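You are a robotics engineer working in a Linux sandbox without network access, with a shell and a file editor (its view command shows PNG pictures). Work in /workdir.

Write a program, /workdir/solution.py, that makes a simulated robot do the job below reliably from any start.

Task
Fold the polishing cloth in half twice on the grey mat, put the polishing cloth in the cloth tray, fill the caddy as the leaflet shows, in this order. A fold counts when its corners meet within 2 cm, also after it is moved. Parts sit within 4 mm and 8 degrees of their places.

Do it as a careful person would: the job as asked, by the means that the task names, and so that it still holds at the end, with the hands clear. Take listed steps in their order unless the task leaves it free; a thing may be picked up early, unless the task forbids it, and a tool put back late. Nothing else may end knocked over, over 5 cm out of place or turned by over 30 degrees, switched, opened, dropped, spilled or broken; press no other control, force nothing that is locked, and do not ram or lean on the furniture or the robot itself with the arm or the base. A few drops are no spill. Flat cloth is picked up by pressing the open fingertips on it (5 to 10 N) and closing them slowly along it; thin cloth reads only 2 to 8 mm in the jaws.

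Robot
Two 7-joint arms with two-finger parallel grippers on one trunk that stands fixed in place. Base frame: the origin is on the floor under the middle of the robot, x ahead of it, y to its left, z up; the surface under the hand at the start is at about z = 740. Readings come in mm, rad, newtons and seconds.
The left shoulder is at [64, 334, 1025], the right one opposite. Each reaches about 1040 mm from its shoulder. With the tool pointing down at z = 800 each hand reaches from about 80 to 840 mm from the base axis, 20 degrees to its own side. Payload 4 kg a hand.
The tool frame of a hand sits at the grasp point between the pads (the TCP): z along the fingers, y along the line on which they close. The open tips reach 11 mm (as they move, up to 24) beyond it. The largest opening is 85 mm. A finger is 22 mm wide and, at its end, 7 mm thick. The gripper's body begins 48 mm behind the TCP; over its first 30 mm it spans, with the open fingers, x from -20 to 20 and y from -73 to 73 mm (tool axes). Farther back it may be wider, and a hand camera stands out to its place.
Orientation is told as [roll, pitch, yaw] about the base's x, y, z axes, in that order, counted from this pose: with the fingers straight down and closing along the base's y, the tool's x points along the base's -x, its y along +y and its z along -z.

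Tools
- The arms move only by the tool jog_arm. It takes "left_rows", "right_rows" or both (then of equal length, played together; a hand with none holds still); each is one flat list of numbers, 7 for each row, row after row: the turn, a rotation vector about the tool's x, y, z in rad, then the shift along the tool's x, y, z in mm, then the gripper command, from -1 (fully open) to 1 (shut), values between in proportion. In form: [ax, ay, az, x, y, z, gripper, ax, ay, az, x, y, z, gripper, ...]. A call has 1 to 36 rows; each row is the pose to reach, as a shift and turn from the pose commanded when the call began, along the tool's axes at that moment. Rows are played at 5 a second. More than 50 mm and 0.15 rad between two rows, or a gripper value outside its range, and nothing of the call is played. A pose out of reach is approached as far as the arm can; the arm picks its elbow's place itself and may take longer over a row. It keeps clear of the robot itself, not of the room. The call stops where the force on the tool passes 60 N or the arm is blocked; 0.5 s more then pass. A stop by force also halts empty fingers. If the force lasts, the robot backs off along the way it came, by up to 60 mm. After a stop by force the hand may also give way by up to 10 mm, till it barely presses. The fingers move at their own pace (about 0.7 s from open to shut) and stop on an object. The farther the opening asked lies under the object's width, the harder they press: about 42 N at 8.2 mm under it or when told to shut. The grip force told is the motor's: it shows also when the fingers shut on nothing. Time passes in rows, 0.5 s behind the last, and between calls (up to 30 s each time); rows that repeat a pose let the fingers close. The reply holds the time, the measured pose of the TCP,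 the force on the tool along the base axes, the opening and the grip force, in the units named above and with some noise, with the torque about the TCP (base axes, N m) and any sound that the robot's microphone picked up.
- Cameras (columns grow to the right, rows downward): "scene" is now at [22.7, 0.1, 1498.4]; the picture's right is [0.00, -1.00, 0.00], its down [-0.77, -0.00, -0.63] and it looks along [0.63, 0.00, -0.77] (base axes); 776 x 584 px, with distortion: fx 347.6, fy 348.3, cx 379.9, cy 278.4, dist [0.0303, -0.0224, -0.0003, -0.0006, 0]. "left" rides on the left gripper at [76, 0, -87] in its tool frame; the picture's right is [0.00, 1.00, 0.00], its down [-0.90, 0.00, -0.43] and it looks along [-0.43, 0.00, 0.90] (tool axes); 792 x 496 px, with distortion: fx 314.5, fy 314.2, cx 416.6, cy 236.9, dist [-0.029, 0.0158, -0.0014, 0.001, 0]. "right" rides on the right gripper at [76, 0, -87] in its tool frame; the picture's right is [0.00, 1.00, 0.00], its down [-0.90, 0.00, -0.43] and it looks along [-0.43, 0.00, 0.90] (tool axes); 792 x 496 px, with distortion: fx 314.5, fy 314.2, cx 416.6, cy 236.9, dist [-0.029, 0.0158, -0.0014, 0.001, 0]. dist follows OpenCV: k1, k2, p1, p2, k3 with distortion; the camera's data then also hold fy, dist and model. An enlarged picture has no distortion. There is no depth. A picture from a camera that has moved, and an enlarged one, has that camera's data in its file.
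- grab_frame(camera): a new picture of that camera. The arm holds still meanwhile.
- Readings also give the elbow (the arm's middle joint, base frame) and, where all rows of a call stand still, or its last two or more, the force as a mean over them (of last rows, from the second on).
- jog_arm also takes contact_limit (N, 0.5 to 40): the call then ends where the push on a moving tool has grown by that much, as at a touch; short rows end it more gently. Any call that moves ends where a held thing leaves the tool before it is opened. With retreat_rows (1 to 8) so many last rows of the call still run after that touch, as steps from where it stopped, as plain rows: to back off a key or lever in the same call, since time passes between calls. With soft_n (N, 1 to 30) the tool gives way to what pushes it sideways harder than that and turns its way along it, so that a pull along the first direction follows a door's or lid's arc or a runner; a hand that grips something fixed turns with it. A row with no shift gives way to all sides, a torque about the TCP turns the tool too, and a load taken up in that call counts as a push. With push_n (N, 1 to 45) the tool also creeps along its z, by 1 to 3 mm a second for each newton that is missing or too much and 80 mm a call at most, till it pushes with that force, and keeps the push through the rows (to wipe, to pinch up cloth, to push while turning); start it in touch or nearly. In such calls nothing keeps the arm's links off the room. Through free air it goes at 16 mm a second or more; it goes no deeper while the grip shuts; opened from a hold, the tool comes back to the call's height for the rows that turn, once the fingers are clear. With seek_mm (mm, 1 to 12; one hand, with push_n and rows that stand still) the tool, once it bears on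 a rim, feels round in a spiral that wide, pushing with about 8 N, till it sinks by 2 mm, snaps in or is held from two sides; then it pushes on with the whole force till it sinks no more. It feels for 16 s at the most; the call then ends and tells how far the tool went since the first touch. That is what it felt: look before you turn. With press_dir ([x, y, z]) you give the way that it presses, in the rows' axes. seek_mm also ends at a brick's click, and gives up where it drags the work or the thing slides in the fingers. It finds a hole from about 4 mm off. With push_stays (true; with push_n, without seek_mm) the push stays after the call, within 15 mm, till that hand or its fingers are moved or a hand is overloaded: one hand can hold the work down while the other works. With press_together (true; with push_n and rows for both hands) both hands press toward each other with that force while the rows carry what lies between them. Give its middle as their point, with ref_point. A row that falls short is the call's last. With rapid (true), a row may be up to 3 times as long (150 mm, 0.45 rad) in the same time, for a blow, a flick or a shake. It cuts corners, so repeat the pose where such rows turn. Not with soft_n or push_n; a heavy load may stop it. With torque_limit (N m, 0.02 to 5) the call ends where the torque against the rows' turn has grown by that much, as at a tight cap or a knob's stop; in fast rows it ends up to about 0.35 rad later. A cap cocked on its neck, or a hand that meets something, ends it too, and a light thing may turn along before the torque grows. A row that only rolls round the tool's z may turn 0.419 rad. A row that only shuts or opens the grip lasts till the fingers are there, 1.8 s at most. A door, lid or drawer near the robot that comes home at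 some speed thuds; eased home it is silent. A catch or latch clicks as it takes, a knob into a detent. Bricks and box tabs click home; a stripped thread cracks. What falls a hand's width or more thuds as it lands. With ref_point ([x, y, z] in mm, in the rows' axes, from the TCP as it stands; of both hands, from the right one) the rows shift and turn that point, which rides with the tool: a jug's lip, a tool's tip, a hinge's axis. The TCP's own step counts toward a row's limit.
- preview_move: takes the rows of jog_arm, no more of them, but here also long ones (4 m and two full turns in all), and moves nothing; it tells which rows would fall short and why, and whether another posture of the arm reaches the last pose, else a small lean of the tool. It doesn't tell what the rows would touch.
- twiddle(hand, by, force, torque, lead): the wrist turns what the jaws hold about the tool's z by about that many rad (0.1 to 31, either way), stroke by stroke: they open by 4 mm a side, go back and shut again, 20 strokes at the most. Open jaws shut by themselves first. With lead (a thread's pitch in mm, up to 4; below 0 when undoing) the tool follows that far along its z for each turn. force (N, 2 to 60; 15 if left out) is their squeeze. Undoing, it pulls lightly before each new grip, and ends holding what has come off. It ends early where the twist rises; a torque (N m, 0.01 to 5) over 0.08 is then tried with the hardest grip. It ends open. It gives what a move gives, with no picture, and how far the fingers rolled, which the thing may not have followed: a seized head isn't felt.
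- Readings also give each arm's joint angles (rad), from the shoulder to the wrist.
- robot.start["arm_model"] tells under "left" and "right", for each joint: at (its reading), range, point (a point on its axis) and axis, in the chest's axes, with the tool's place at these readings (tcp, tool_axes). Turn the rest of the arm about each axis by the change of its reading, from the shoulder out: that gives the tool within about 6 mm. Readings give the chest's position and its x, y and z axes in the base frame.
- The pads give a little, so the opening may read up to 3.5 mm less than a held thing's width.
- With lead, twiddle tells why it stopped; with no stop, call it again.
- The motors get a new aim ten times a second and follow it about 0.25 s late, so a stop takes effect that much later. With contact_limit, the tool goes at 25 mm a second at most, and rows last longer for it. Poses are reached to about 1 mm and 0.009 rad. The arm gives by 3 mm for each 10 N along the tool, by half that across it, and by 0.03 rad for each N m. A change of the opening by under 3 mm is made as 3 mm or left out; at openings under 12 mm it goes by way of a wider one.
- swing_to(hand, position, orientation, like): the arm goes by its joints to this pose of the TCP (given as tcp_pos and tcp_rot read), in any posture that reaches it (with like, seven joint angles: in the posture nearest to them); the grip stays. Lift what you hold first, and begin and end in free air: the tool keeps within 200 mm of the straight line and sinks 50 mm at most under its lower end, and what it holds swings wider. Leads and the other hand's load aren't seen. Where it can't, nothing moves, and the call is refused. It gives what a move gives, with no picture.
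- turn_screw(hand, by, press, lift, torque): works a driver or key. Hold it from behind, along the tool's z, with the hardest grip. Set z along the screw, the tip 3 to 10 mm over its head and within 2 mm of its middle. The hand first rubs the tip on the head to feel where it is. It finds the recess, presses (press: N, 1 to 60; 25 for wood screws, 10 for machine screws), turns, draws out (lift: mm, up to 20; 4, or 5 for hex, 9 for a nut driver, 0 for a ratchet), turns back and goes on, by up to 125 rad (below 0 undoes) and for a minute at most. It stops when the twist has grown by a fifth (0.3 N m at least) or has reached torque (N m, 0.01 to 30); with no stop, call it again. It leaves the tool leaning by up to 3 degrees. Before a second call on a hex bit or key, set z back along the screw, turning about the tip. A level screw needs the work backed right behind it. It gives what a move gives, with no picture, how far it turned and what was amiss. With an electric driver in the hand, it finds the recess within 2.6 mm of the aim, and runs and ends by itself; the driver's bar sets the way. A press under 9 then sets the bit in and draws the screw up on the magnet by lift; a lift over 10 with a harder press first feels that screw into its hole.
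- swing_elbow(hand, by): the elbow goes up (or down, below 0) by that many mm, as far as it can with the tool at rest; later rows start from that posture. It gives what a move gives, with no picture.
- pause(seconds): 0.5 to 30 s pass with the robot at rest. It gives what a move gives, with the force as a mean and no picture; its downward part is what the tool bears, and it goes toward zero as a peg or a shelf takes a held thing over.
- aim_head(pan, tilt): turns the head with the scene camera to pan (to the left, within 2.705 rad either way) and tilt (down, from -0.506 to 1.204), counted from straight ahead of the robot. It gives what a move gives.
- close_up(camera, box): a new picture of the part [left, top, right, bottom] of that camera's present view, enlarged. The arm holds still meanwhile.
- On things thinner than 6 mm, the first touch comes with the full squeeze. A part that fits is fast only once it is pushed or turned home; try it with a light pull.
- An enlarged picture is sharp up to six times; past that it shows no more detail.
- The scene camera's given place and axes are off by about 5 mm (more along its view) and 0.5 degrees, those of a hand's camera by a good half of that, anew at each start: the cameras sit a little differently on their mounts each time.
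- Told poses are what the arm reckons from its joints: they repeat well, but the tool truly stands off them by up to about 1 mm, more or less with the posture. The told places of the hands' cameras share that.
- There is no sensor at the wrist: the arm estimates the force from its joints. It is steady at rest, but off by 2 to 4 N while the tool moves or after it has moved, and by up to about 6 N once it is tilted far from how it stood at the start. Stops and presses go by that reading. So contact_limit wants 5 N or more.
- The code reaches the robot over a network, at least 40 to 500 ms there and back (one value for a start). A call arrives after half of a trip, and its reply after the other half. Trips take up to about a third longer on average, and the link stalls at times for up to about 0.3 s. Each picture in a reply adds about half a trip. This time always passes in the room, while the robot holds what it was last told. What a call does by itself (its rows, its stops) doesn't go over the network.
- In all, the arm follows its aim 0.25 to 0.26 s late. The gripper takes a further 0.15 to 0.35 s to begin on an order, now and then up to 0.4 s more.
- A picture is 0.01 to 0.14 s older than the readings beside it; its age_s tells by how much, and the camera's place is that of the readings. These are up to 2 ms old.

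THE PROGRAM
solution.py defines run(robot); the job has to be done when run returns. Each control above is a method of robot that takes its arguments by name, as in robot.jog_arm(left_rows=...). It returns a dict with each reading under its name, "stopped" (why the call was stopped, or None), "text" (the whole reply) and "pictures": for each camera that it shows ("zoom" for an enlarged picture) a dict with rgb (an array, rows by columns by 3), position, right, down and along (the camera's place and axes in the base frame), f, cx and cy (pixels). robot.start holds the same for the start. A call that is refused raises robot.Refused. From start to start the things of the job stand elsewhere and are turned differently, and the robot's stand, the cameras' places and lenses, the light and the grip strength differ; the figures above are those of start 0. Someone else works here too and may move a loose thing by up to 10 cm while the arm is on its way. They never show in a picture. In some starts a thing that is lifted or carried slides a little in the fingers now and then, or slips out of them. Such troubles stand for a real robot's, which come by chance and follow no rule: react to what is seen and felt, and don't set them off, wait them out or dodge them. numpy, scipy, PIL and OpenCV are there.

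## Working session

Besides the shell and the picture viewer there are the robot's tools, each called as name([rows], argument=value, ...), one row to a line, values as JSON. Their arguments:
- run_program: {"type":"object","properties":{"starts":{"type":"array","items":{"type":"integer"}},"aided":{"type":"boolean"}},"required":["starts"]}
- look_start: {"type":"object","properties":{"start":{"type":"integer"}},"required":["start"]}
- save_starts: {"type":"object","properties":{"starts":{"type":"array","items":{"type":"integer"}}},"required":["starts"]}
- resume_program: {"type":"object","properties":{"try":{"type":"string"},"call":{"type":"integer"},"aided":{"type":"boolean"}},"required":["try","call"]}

Start 0 reads:
clock: 0.0
left_tcp_pos: [375.3, 22.4, 1057.4]
left_tcp_rot: [0.0, 0.0, 0.0]
left_wrist_force: [0.0, 0.0, 0.0]
left_ft_torque: [0.0, 0.0, 0.0]
left_gripper_width: 85.2
left_finger_force: 0.1
left_joint angles: [0.71, 0.321, -0.084, 1.433, 0.026, 1.388, 2.347]
left_elbow: [164.1, 248.1, 1423.9]
right_tcp_pos: [511.5, -362.3, 1023.5]
right_tcp_rot: [0.0, -0.002, 0.004]
right_wrist_force: [0.0, 0.0, 0.0]
right_ft_torque: [0.0, 0.0, 0.0]
right_gripper_width: 85.2
right_finger_force: 0.0
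right_joint angles: [0.51, 0.449, 0.894, 1.504, -0.354, 1.356, -2.728]
right_elbow: [227.0, -246.1, 1402.0]
chest position: [0.1, -0.0, 1024.8]
chest axes: [[1.0, 0.0, 0.0], [0.0, 1.0, 0.0], [0.0, 0.0, 1.0]]
head pan, tilt: [0.0, 0.883]
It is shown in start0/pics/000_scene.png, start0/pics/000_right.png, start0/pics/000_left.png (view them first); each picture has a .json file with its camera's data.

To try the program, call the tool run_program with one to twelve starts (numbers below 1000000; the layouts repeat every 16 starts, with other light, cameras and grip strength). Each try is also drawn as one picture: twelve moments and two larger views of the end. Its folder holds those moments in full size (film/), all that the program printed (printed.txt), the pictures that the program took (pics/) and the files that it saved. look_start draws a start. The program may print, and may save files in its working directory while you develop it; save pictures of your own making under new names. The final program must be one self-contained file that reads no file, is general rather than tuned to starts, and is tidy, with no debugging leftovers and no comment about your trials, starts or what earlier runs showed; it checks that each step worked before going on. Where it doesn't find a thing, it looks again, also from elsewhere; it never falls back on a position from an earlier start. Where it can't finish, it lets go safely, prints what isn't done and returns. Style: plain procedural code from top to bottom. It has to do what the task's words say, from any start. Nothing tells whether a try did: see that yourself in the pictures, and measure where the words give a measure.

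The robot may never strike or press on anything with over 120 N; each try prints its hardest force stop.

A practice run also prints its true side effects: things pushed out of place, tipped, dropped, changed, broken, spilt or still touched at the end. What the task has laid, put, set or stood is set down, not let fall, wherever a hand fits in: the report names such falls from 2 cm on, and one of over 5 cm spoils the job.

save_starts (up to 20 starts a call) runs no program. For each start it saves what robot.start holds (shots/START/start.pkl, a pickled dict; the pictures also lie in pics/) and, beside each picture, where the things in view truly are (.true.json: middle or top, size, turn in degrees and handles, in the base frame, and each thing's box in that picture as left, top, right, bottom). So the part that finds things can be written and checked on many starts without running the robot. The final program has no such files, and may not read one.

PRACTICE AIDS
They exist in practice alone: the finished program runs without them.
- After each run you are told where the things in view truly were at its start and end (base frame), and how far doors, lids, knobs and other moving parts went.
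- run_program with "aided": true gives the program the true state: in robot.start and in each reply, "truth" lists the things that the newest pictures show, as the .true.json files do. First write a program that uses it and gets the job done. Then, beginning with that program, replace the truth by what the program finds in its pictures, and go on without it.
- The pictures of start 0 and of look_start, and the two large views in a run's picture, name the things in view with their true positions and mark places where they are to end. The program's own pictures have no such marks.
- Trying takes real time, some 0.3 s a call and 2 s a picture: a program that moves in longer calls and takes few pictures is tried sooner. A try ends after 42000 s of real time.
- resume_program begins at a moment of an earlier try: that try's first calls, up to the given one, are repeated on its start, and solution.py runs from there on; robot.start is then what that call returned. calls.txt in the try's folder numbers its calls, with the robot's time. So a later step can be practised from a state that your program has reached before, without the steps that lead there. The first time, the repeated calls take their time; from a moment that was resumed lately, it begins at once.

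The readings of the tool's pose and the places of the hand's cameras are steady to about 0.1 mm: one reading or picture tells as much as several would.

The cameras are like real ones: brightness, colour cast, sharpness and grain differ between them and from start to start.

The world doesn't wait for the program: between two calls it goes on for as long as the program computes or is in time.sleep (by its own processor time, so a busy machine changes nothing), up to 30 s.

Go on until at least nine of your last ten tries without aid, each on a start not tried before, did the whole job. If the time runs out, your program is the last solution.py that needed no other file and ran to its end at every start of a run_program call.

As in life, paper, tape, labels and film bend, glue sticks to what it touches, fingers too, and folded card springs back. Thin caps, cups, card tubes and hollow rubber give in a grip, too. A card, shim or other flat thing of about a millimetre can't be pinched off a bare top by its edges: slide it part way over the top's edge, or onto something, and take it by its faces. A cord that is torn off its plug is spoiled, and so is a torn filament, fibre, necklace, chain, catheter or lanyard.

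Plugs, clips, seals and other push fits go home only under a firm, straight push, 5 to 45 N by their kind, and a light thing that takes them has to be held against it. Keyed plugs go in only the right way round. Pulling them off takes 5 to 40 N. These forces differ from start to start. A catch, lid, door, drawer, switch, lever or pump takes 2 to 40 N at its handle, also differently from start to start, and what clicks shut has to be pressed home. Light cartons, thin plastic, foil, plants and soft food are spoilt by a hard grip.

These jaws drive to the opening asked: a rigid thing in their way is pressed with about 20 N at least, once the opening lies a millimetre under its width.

```bash
cd /workdir && ls -laR . | head -50 && cat start0/pics/*.json; nproc; free -g; python3 -c "import sys, numpy, scipy, cv2, PIL; print(sys.version, numpy.__version__, scipy.__version__, cv2.__version__, PIL.__version__)"
```

```text
.:
total 16
drwxr-xr-x  4 agent agent 4096 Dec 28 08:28 .
drwxr-xr-x 22 root  root  4096 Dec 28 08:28 ..
drwxr-xr-x  2 agent agent 4096 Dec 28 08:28 pics
drwxr-xr-x  3 agent agent 4096 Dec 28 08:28 start0

./pics:
total 8
drwxr-xr-x 2 agent agent 4096 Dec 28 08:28 .
drwxr-xr-x 4 agent agent 4096 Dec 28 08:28 ..

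./start0:
total 12
drwxr-xr-x 3 agent agent 4096 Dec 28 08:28 .
drwxr-xr-x 4 agent agent 4096 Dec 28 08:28 ..
drwxr-xr-x 2 agent agent 4096 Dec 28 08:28 pics

./start0/pics:
total 1580
drwxr-xr-x 2 agent agent   4096 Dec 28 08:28 .
drwxr-xr-x 3 agent agent   4096 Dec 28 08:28 ..
-rw-r--r-- 1 agent agent    269 Jan  1  1970 000_left.json
-rw-r--r-- 1 agent agent 508790 Jan  1  1970 000_left.png
-rw-r--r-- 1 agent agent    270 Jan  1  1970 000_right.json
-rw-r--r-- 1 agent agent 438392 Jan  1  1970 000_right.png
-rw-r--r-- 1 agent agent    270 Jan  1  1970 000_scene.json
-rw-r--r-- 1 agent agent 640603 Jan  1  1970 000_scene.png
{"position": [298.9, 22.7, 1144.3], "right": [-0.0014, 1.0, 0.0007], "down": [0.9033, 0.0009, 0.4291], "along": [0.4291, 0.0012, -0.9033], "f": 314.5, "cx": 416.6, "cy": 236.9, "fy": 314.2, "dist": [-0.029, 0.0158, -0.0014, 0.001, 0], "model": "radial", "age_s": 0.053}{"position": [434.3, -362.9, 1110.7], "right": [-0.005, 1.0, 0.0002], "down": [0.9025, 0.0044, 0.4306], "along": [0.4306, 0.0023, -0.9025], "f": 314.5, "cx": 416.6, "cy": 236.9, "fy": 314.2, "dist": [-0.029, 0.0158, -0.0014, 0.001, 0], "model": "radial", "age_s": 0.049}{"position": [22.7, 0.1, 1498.4], "right": [0.0005, -1.0, 0.0], "down": [-0.7727, -0.0004, -0.6347], "along": [0.6347, 0.0003, -0.7727], "f": 347.6, "cx": 379.9, "cy": 278.4, "fy": 348.3, "dist": [0.0303, -0.0224, -0.0003, -0.0006, 0], "model": "radial", "age_s": 0.027}2
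               total        used        free      shared  buff/cache   available
Mem:               3           0           3           0           0           3
Swap:              0           0           0
3.13.15 (main, Aug  5 2026, 12:25:43) [GCC 15.3.0] 2.3.5 1.16.1 4.12.0 12.3.0
```

View /workdir/start0/pics/000_scene.png

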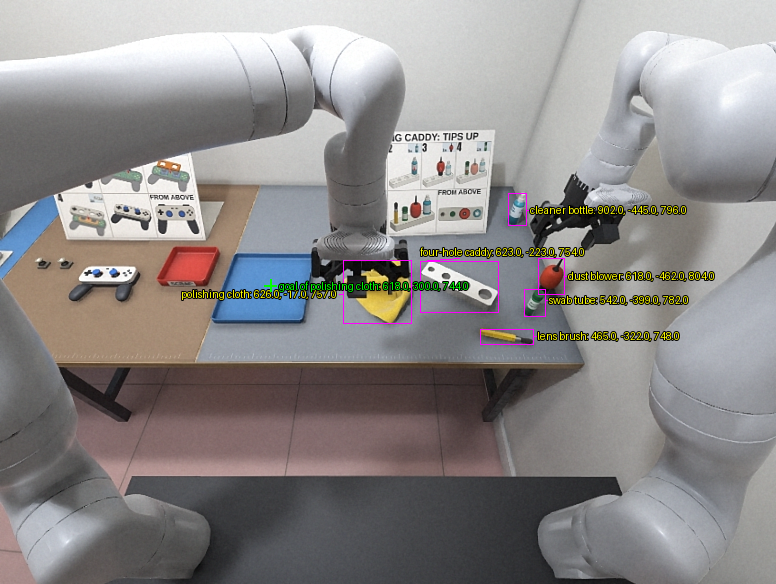

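View /workdir/start0/pics/000_right.png

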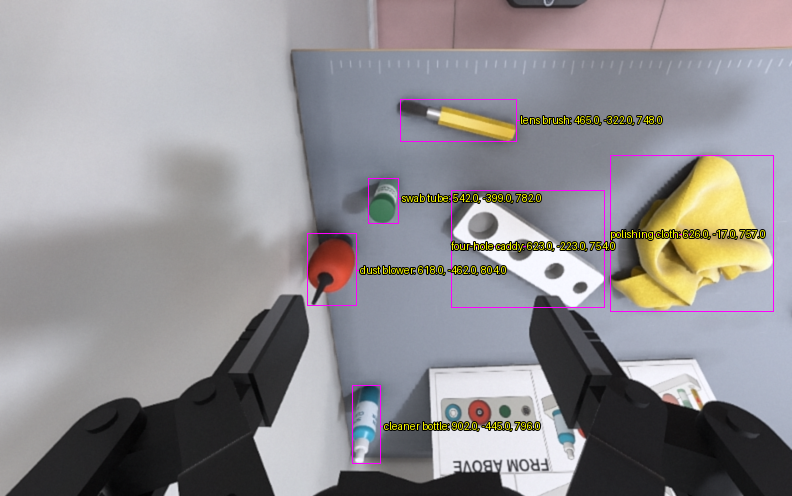

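View /workdir/start0/pics/000_left.png

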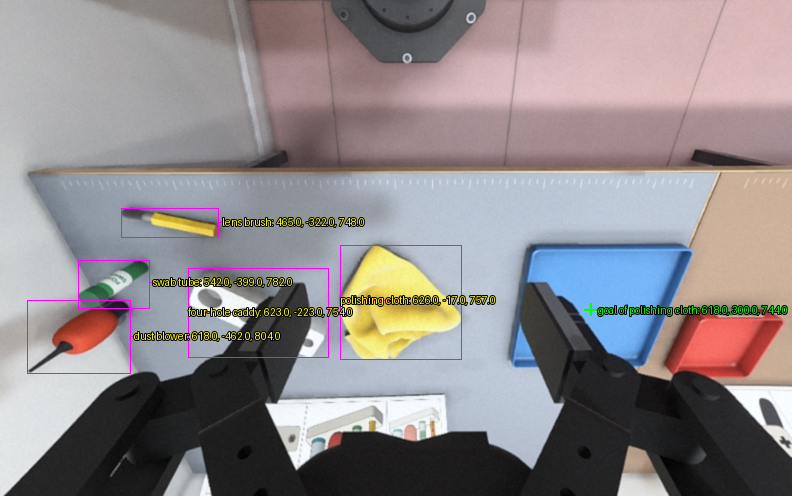

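save_starts(starts=[0,1,2,3,4,5,6,7,8,9,10,11,12,13,14,15])

```text
shots/0: start.pkl, pics/000_scene.true.json, pics/000_right.true.json, pics/000_left.true.json
shots/1: start.pkl, pics/000_scene.true.json, pics/000_right.true.json, pics/000_left.true.json
shots/2: start.pkl, pics/000_scene.true.json, pics/000_right.true.json, pics/000_left.true.json
shots/3: start.pkl, pics/000_scene.true.json, pics/000_right.true.json, pics/000_left.true.json
shots/4: start.pkl, pics/000_scene.true.json, pics/000_right.true.json, pics/000_left.true.json
shots/5: start.pkl, pics/000_scene.true.json, pics/000_right.true.json, pics/000_left.true.json
shots/6: start.pkl, pics/000_scene.true.json, pics/000_right.true.json, pics/000_left.true.json
shots/7: start.pkl, pics/000_scene.true.json, pics/000_right.true.json, pics/000_left.true.json
shots/8: start.pkl, pics/000_scene.true.json, pics/000_right.true.json, pics/000_left.true.json
shots/9: start.pkl, pics/000_scene.true.json, pics/000_right.true.json, pics/000_left.true.json
shots/10: start.pkl, pics/000_scene.true.json, pics/000_right.true.json, pics/000_left.true.json
shots/11: start.pkl, pics/000_scene.true.json, pics/000_right.true.json, pics/000_left.true.json
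shots/12: start.pkl, pics/000_scene.true.json, pics/000_right.true.json, pics/000_left.true.json
shots/13: start.pkl, pics/000_scene.true.json, pics/000_right.true.json, pics/000_left.true.json
shots/14: start.pkl, pics/000_scene.true.json, pics/000_right.true.json, pics/000_left.true.json
shots/15: start.pkl, pics/000_scene.true.json, pics/000_right.true.json, pics/000_left.true.json
```

```bash
cd /workdir && ls -R shots/0 && cat shots/0/pics/000_scene.true.json && python3 -c "
import pickle, pprint
s=pickle.load(open('shots/0/start.pkl','rb'))
for k,v in s.items():
    if k=='pictures':
        for c,p in v.items():
            print(c,{a:(b if a!='rgb' else b.shape) for a,b in p.items()})
    else:
        print(k, ':'); pprint.pprint(v, width=200)
"
```

```text
shots/0:
pics
start.pkl

shots/0/pics:
000_left.json
000_left.png
000_left.true.json
000_right.json
000_right.png
000_right.true.json
000_scene.json
000_scene.png
000_scene.true.json
{"time_s": 0.0, "things": [{"name": "polishing cloth", "centre": [626.0, -17.0, 757.0], "corners": [[721.0, -24.0, 747.0], [639.0, 93.0, 749.0], [504.0, -28.0, 751.0], [598.0, -92.0, 766.0]], "top_z": 796.0, "own_corners": [[721.0, -24.0, 747.0], [672.0, -97.0, 741.0], [537.0, -4.0, 741.0], [664.0, 80.0, 741.0]], "lies_open": 0.26, "box": [343, 260, 411, 323]}, {"name": "grey mat", "top": [748.0, -35.0, 740.0], "size": [910.0, 690.0], "yaw": -90.0}, {"name": "tray", "top": [618.0, 300.0, 744.0], "size": [224.0, 224.0], "yaw": -90.0}, {"name": "four-hole caddy", "centre": [623.0, -223.0, 754.0], "size": [58.0, 204.0, 28.0], "yaw": 147.0, "tilt": 0, "foot_top_z": [740.0, 768.0], "box": [420, 261, 498, 312]}, {"name": "cleaner bottle", "centre": [902.0, -445.0, 796.0], "size": [34.0, 34.0, 112.0], "yaw": 73.0, "tilt": 0, "foot_top_z":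 [740.0, 852.0], "box": [508, 193, 526, 225]}, {"name": "dust blower", "centre": [618.0, -462.0, 804.0], "size": [50.0, 50.0, 128.0], "yaw": 132.0, "tilt": 0, "foot_top_z": [740.0, 868.0], "box": [538, 258, 564, 294]}, {"name": "swab tube", "centre": [542.0, -399.0, 782.0], "size": [25.0, 25.0, 84.0], "yaw": 159.0, "tilt": 0, "foot_top_z": [740.0, 824.0], "box": [524, 289, 545, 316]}, {"name": "lens brush", "centre": [465.0, -322.0, 748.0], "size": [16.0, 18.0, 125.0], "yaw": 77.0, "tilt": 90, "foot_top_z": [740.0, 756.0], "box": [480, 329, 533, 344]}]}stopped :
None
text :
('clock: 0.0\n'
 'left_tcp_pos: [375.3, 22.4, 1057.4]\n'
 'left_tcp_rot: [0.0, 0.0, 0.0]\n'
 'left_wrist_force: [0.0, 0.0, 0.0]\n'
 'left_ft_torque: [0.0, 0.0, 0.0]\n'
 'left_gripper_width: 85.2\n'
 'left_finger_force: 0.1\n'
 'left_joint angles: [0.71, 0.321, -0.084, 1.433, 0.026, 1.388, 2.347]\n'
 'left_elbow: [164.1, 248.1, 1423.9]\n'
 'right_tcp_pos: [511.5, -362.3, 1023.5]\n'
 'right_tcp_rot: [0.0, -0.002, 0.004]\n'
 'right_wrist_force: [0.0, 0.0, 0.0]\n'
 'right_ft_torque: [0.0, 0.0, 0.0]\n'
 'right_gripper_width: 85.2\n'
 'right_finger_force: 0.0\n'
 'right_joint angles: [0.51, 0.449, 0.894, 1.504, -0.354, 1.356, -2.728]\n'
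 'right_elbow: [227.0, -246.1, 1402.0]\n'
 'chest position: [0.1, -0.0, 1024.8]\n'
 'chest axes: [[1.0, 0.0, 0.0], [0.0, 1.0, 0.0], [0.0, 0.0, 1.0]]\n'
 'head pan, tilt: [0.0, 0.883]')
clock :
0.0
left_tcp_pos :
[375.3, 22.4, 1057.4]
left_tcp_rot :
[0.0, 0.0, 0.0]
left_wrist_force :
[0.0, 0.0, 0.0]
left_ft_torque :
[0.0, 0.0, 0.0]
left_gripper_width :
85.2
left_finger_force :
0.1
left_joint angles :
[0.71, 0.321, -0.084, 1.433, 0.026, 1.388, 2.347]
left_elbow :
[164.1, 248.1, 1423.9]
right_tcp_pos :
[511.5, -362.3, 1023.5]
right_tcp_rot :
[0.0, -0.002, 0.004]
right_wrist_force :
[0.0, 0.0, 0.0]
right_ft_torque :
[0.0, 0.0, 0.0]
right_gripper_width :
85.2
right_finger_force :
0.0
right_joint angles :
[0.51, 0.449, 0.894, 1.504, -0.354, 1.356, -2.728]
right_elbow :
[227.0, -246.1, 1402.0]
chest position :
[0.1, -0.0, 1024.8]
chest axes :
[[1.0, 0.0, 0.0], [0.0, 1.0, 0.0], [0.0, 0.0, 1.0]]
head pan, tilt :
[0.0, 0.883]
scene {'position': array([2.2700e+01, 1.0000e-01, 1.4984e+03]), 'right': array([ 5.e-04, -1.e+00,  0.e+00]), 'down': array([-7.727e-01, -4.000e-04, -6.347e-01]), 'along': array([ 6.347e-01,  3.000e-04, -7.727e-01]), 'f': 347.6, 'cx': 379.9, 'cy': 278.4, 'fy': 348.3, 'dist': array([ 0.0303, -0.0224, -0.0003, -0.0006,  0.    ]), 'model': 'radial', 'age_s': 0.027, 'rgb': (584, 776, 3)}
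right {'position': array([ 434.3, -362.9, 1110.7]), 'right': array([-5.e-03,  1.e+00,  2.e-04]), 'down': array([0.9025, 0.0044, 0.4306]), 'along': array([ 0.4306,  0.0023, -0.9025]), 'f': 314.5, 'cx': 416.6, 'cy': 236.9, 'fy': 314.2, 'dist': array([-0.029 ,  0.0158, -0.0014,  0.001 ,  0.    ]), 'model': 'radial', 'age_s': 0.049, 'rgb': (496, 792, 3)}
left {'position': array([ 298.9,   22.7, 1144.3]), 'right': array([-1.4e-03,  1.0e+00,  7.0e-04]), 'down': array([9.033e-01, 9.000e-04, 4.291e-01]), 'along': array([ 0.4291,  0.0012, -0.9033]), 'f': 314.5, 'cx': 416.6, 'cy': 236.9, 'fy': 314.2, 'dist': array([-0.029 ,  0.0158, -0.0014,  0.001 ,  0.    ]), 'model': 'radial', 'age_s': 0.053, 'rgb': (496, 792, 3)}
arm_model :
{'left': {'at': [0.71017, 0.32132, -0.08447, 1.43379, 0.02705, 1.38823, 2.34677],
          'axis': [[0.0, 0.0, -1.0], [0.652, 0.7583, 0.0], [0.2395, -0.2059, 0.9488], [0.7104, 0.7033, -0.0267], [0.6884, -0.7021, -0.1821], [0.7141, 0.7001, -0.0001], [-0.0004, 0.0003, -1.0]],
          'point': [[60.0, 330.0, -128.4], [63.5, 334.1, 0.0], [118.0, 295.6, 199.6], [163.9, 247.8, 399.4], [302.8, 97.0, 361.6], [375.6, 22.5, 342.3], [375.4, 22.4, 174.9]],
          'range': [[-3.05433, 3.05433], [-2.19911, 2.19911], [-3.05433, 3.05433], [0.03491, 2.53073], [-3.05433, 3.05433], [-2.04204, 2.04204], [-3.05433, 3.05433]],
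          'slides': [False, False, False, False, False, False, False],
          'tcp': [375.4, 22.4, 32.8],
          'tool_axes': [[-1.0, 0.0004, 0.0004], [0.0004, 1.0, 0.0003], [-0.0004, 0.0003, -1.0]]},
 'right': {'at': [0.50929, 0.44925, 0.89413, 1.50447, -0.35413, 1.35595, -2.72725],
           'axis': [[0.0, 0.0, 1.0], [-0.4875, 0.8731, 0.0], [-0.3792, -0.2117, -0.9008], [0.3079, 0.8891, -0.3386], [-0.8958, 0.3908, 0.2117], [0.4, 0.9165, 0.0004], [-0.0015, 0.0002, 1.0]],
           'point': [[60.0, -330.0, -128.4], [62.6, -334.7, 0.0], [145.5, -295.7, 189.5], [227.2, -245.5, 376.9], [415.9, -321.3, 330.6], [510.9, -362.6, 308.1], [511.2, -362.4, 140.7]],
           'range': [[-3.05433, 3.05433], [-2.19911, 2.19911], [-3.05433, 3.05433], [0.03491, 2.53073], [-3.05433, 3.05433], [-2.04204, 2.04204], [-3.05433, 3.05433]],
           'slides': [False, False, False, False, False, False, False],
           'tcp': [511.4, -362.5, -1.4],
           'tool_axes': [[-1.0, -0.0028, -0.0015], [-0.0028, 1.0, -0.0002], [0.0015, -0.0002, -1.0]]}}
```

```bash
cd /workdir && mkdir -p dev view && cat > dev/montage.py <<'EOF'
import sys, cv2, numpy as np
def montage(files, cols, out, scale=1.0, labels=None):
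    ims=[cv2.imread(f) if isinstance(f,str) else f for f in files]
    h=max(i.shape[0] for i in ims); w=max(i.shape[1] for i in ims)
    rows=(len(ims)+cols-1)//cols
    M=np.zeros((rows*h,cols*w,3),np.uint8)
    for k,i in enumerate(ims):
        i=i.copy()
        if labels: cv2.putText(i,str(labels[k]),(5,25),cv2.FONT_HERSHEY_SIMPLEX,0.8,(0,0,255),2)
        r,c=divmod(k,cols); M[r*h:r*h+i.shape[0],c*w:c*w+i.shape[1]]=i
    if scale!=1: M=cv2.resize(M,None,fx=scale,fy=scale,interpolation=cv2.INTER_AREA)
    cv2.imwrite(out,M)
if __name__=='__main__':
    for g in range(4):
        ids=list(range(4*g,4*g+4))
        montage([f'shots/{i}/pics/000_scene.png' for i in ids],2,f'view/scene_{g}.png',labels=ids)
EOF
python3 dev/montage.py
```

```text
(no output)
```

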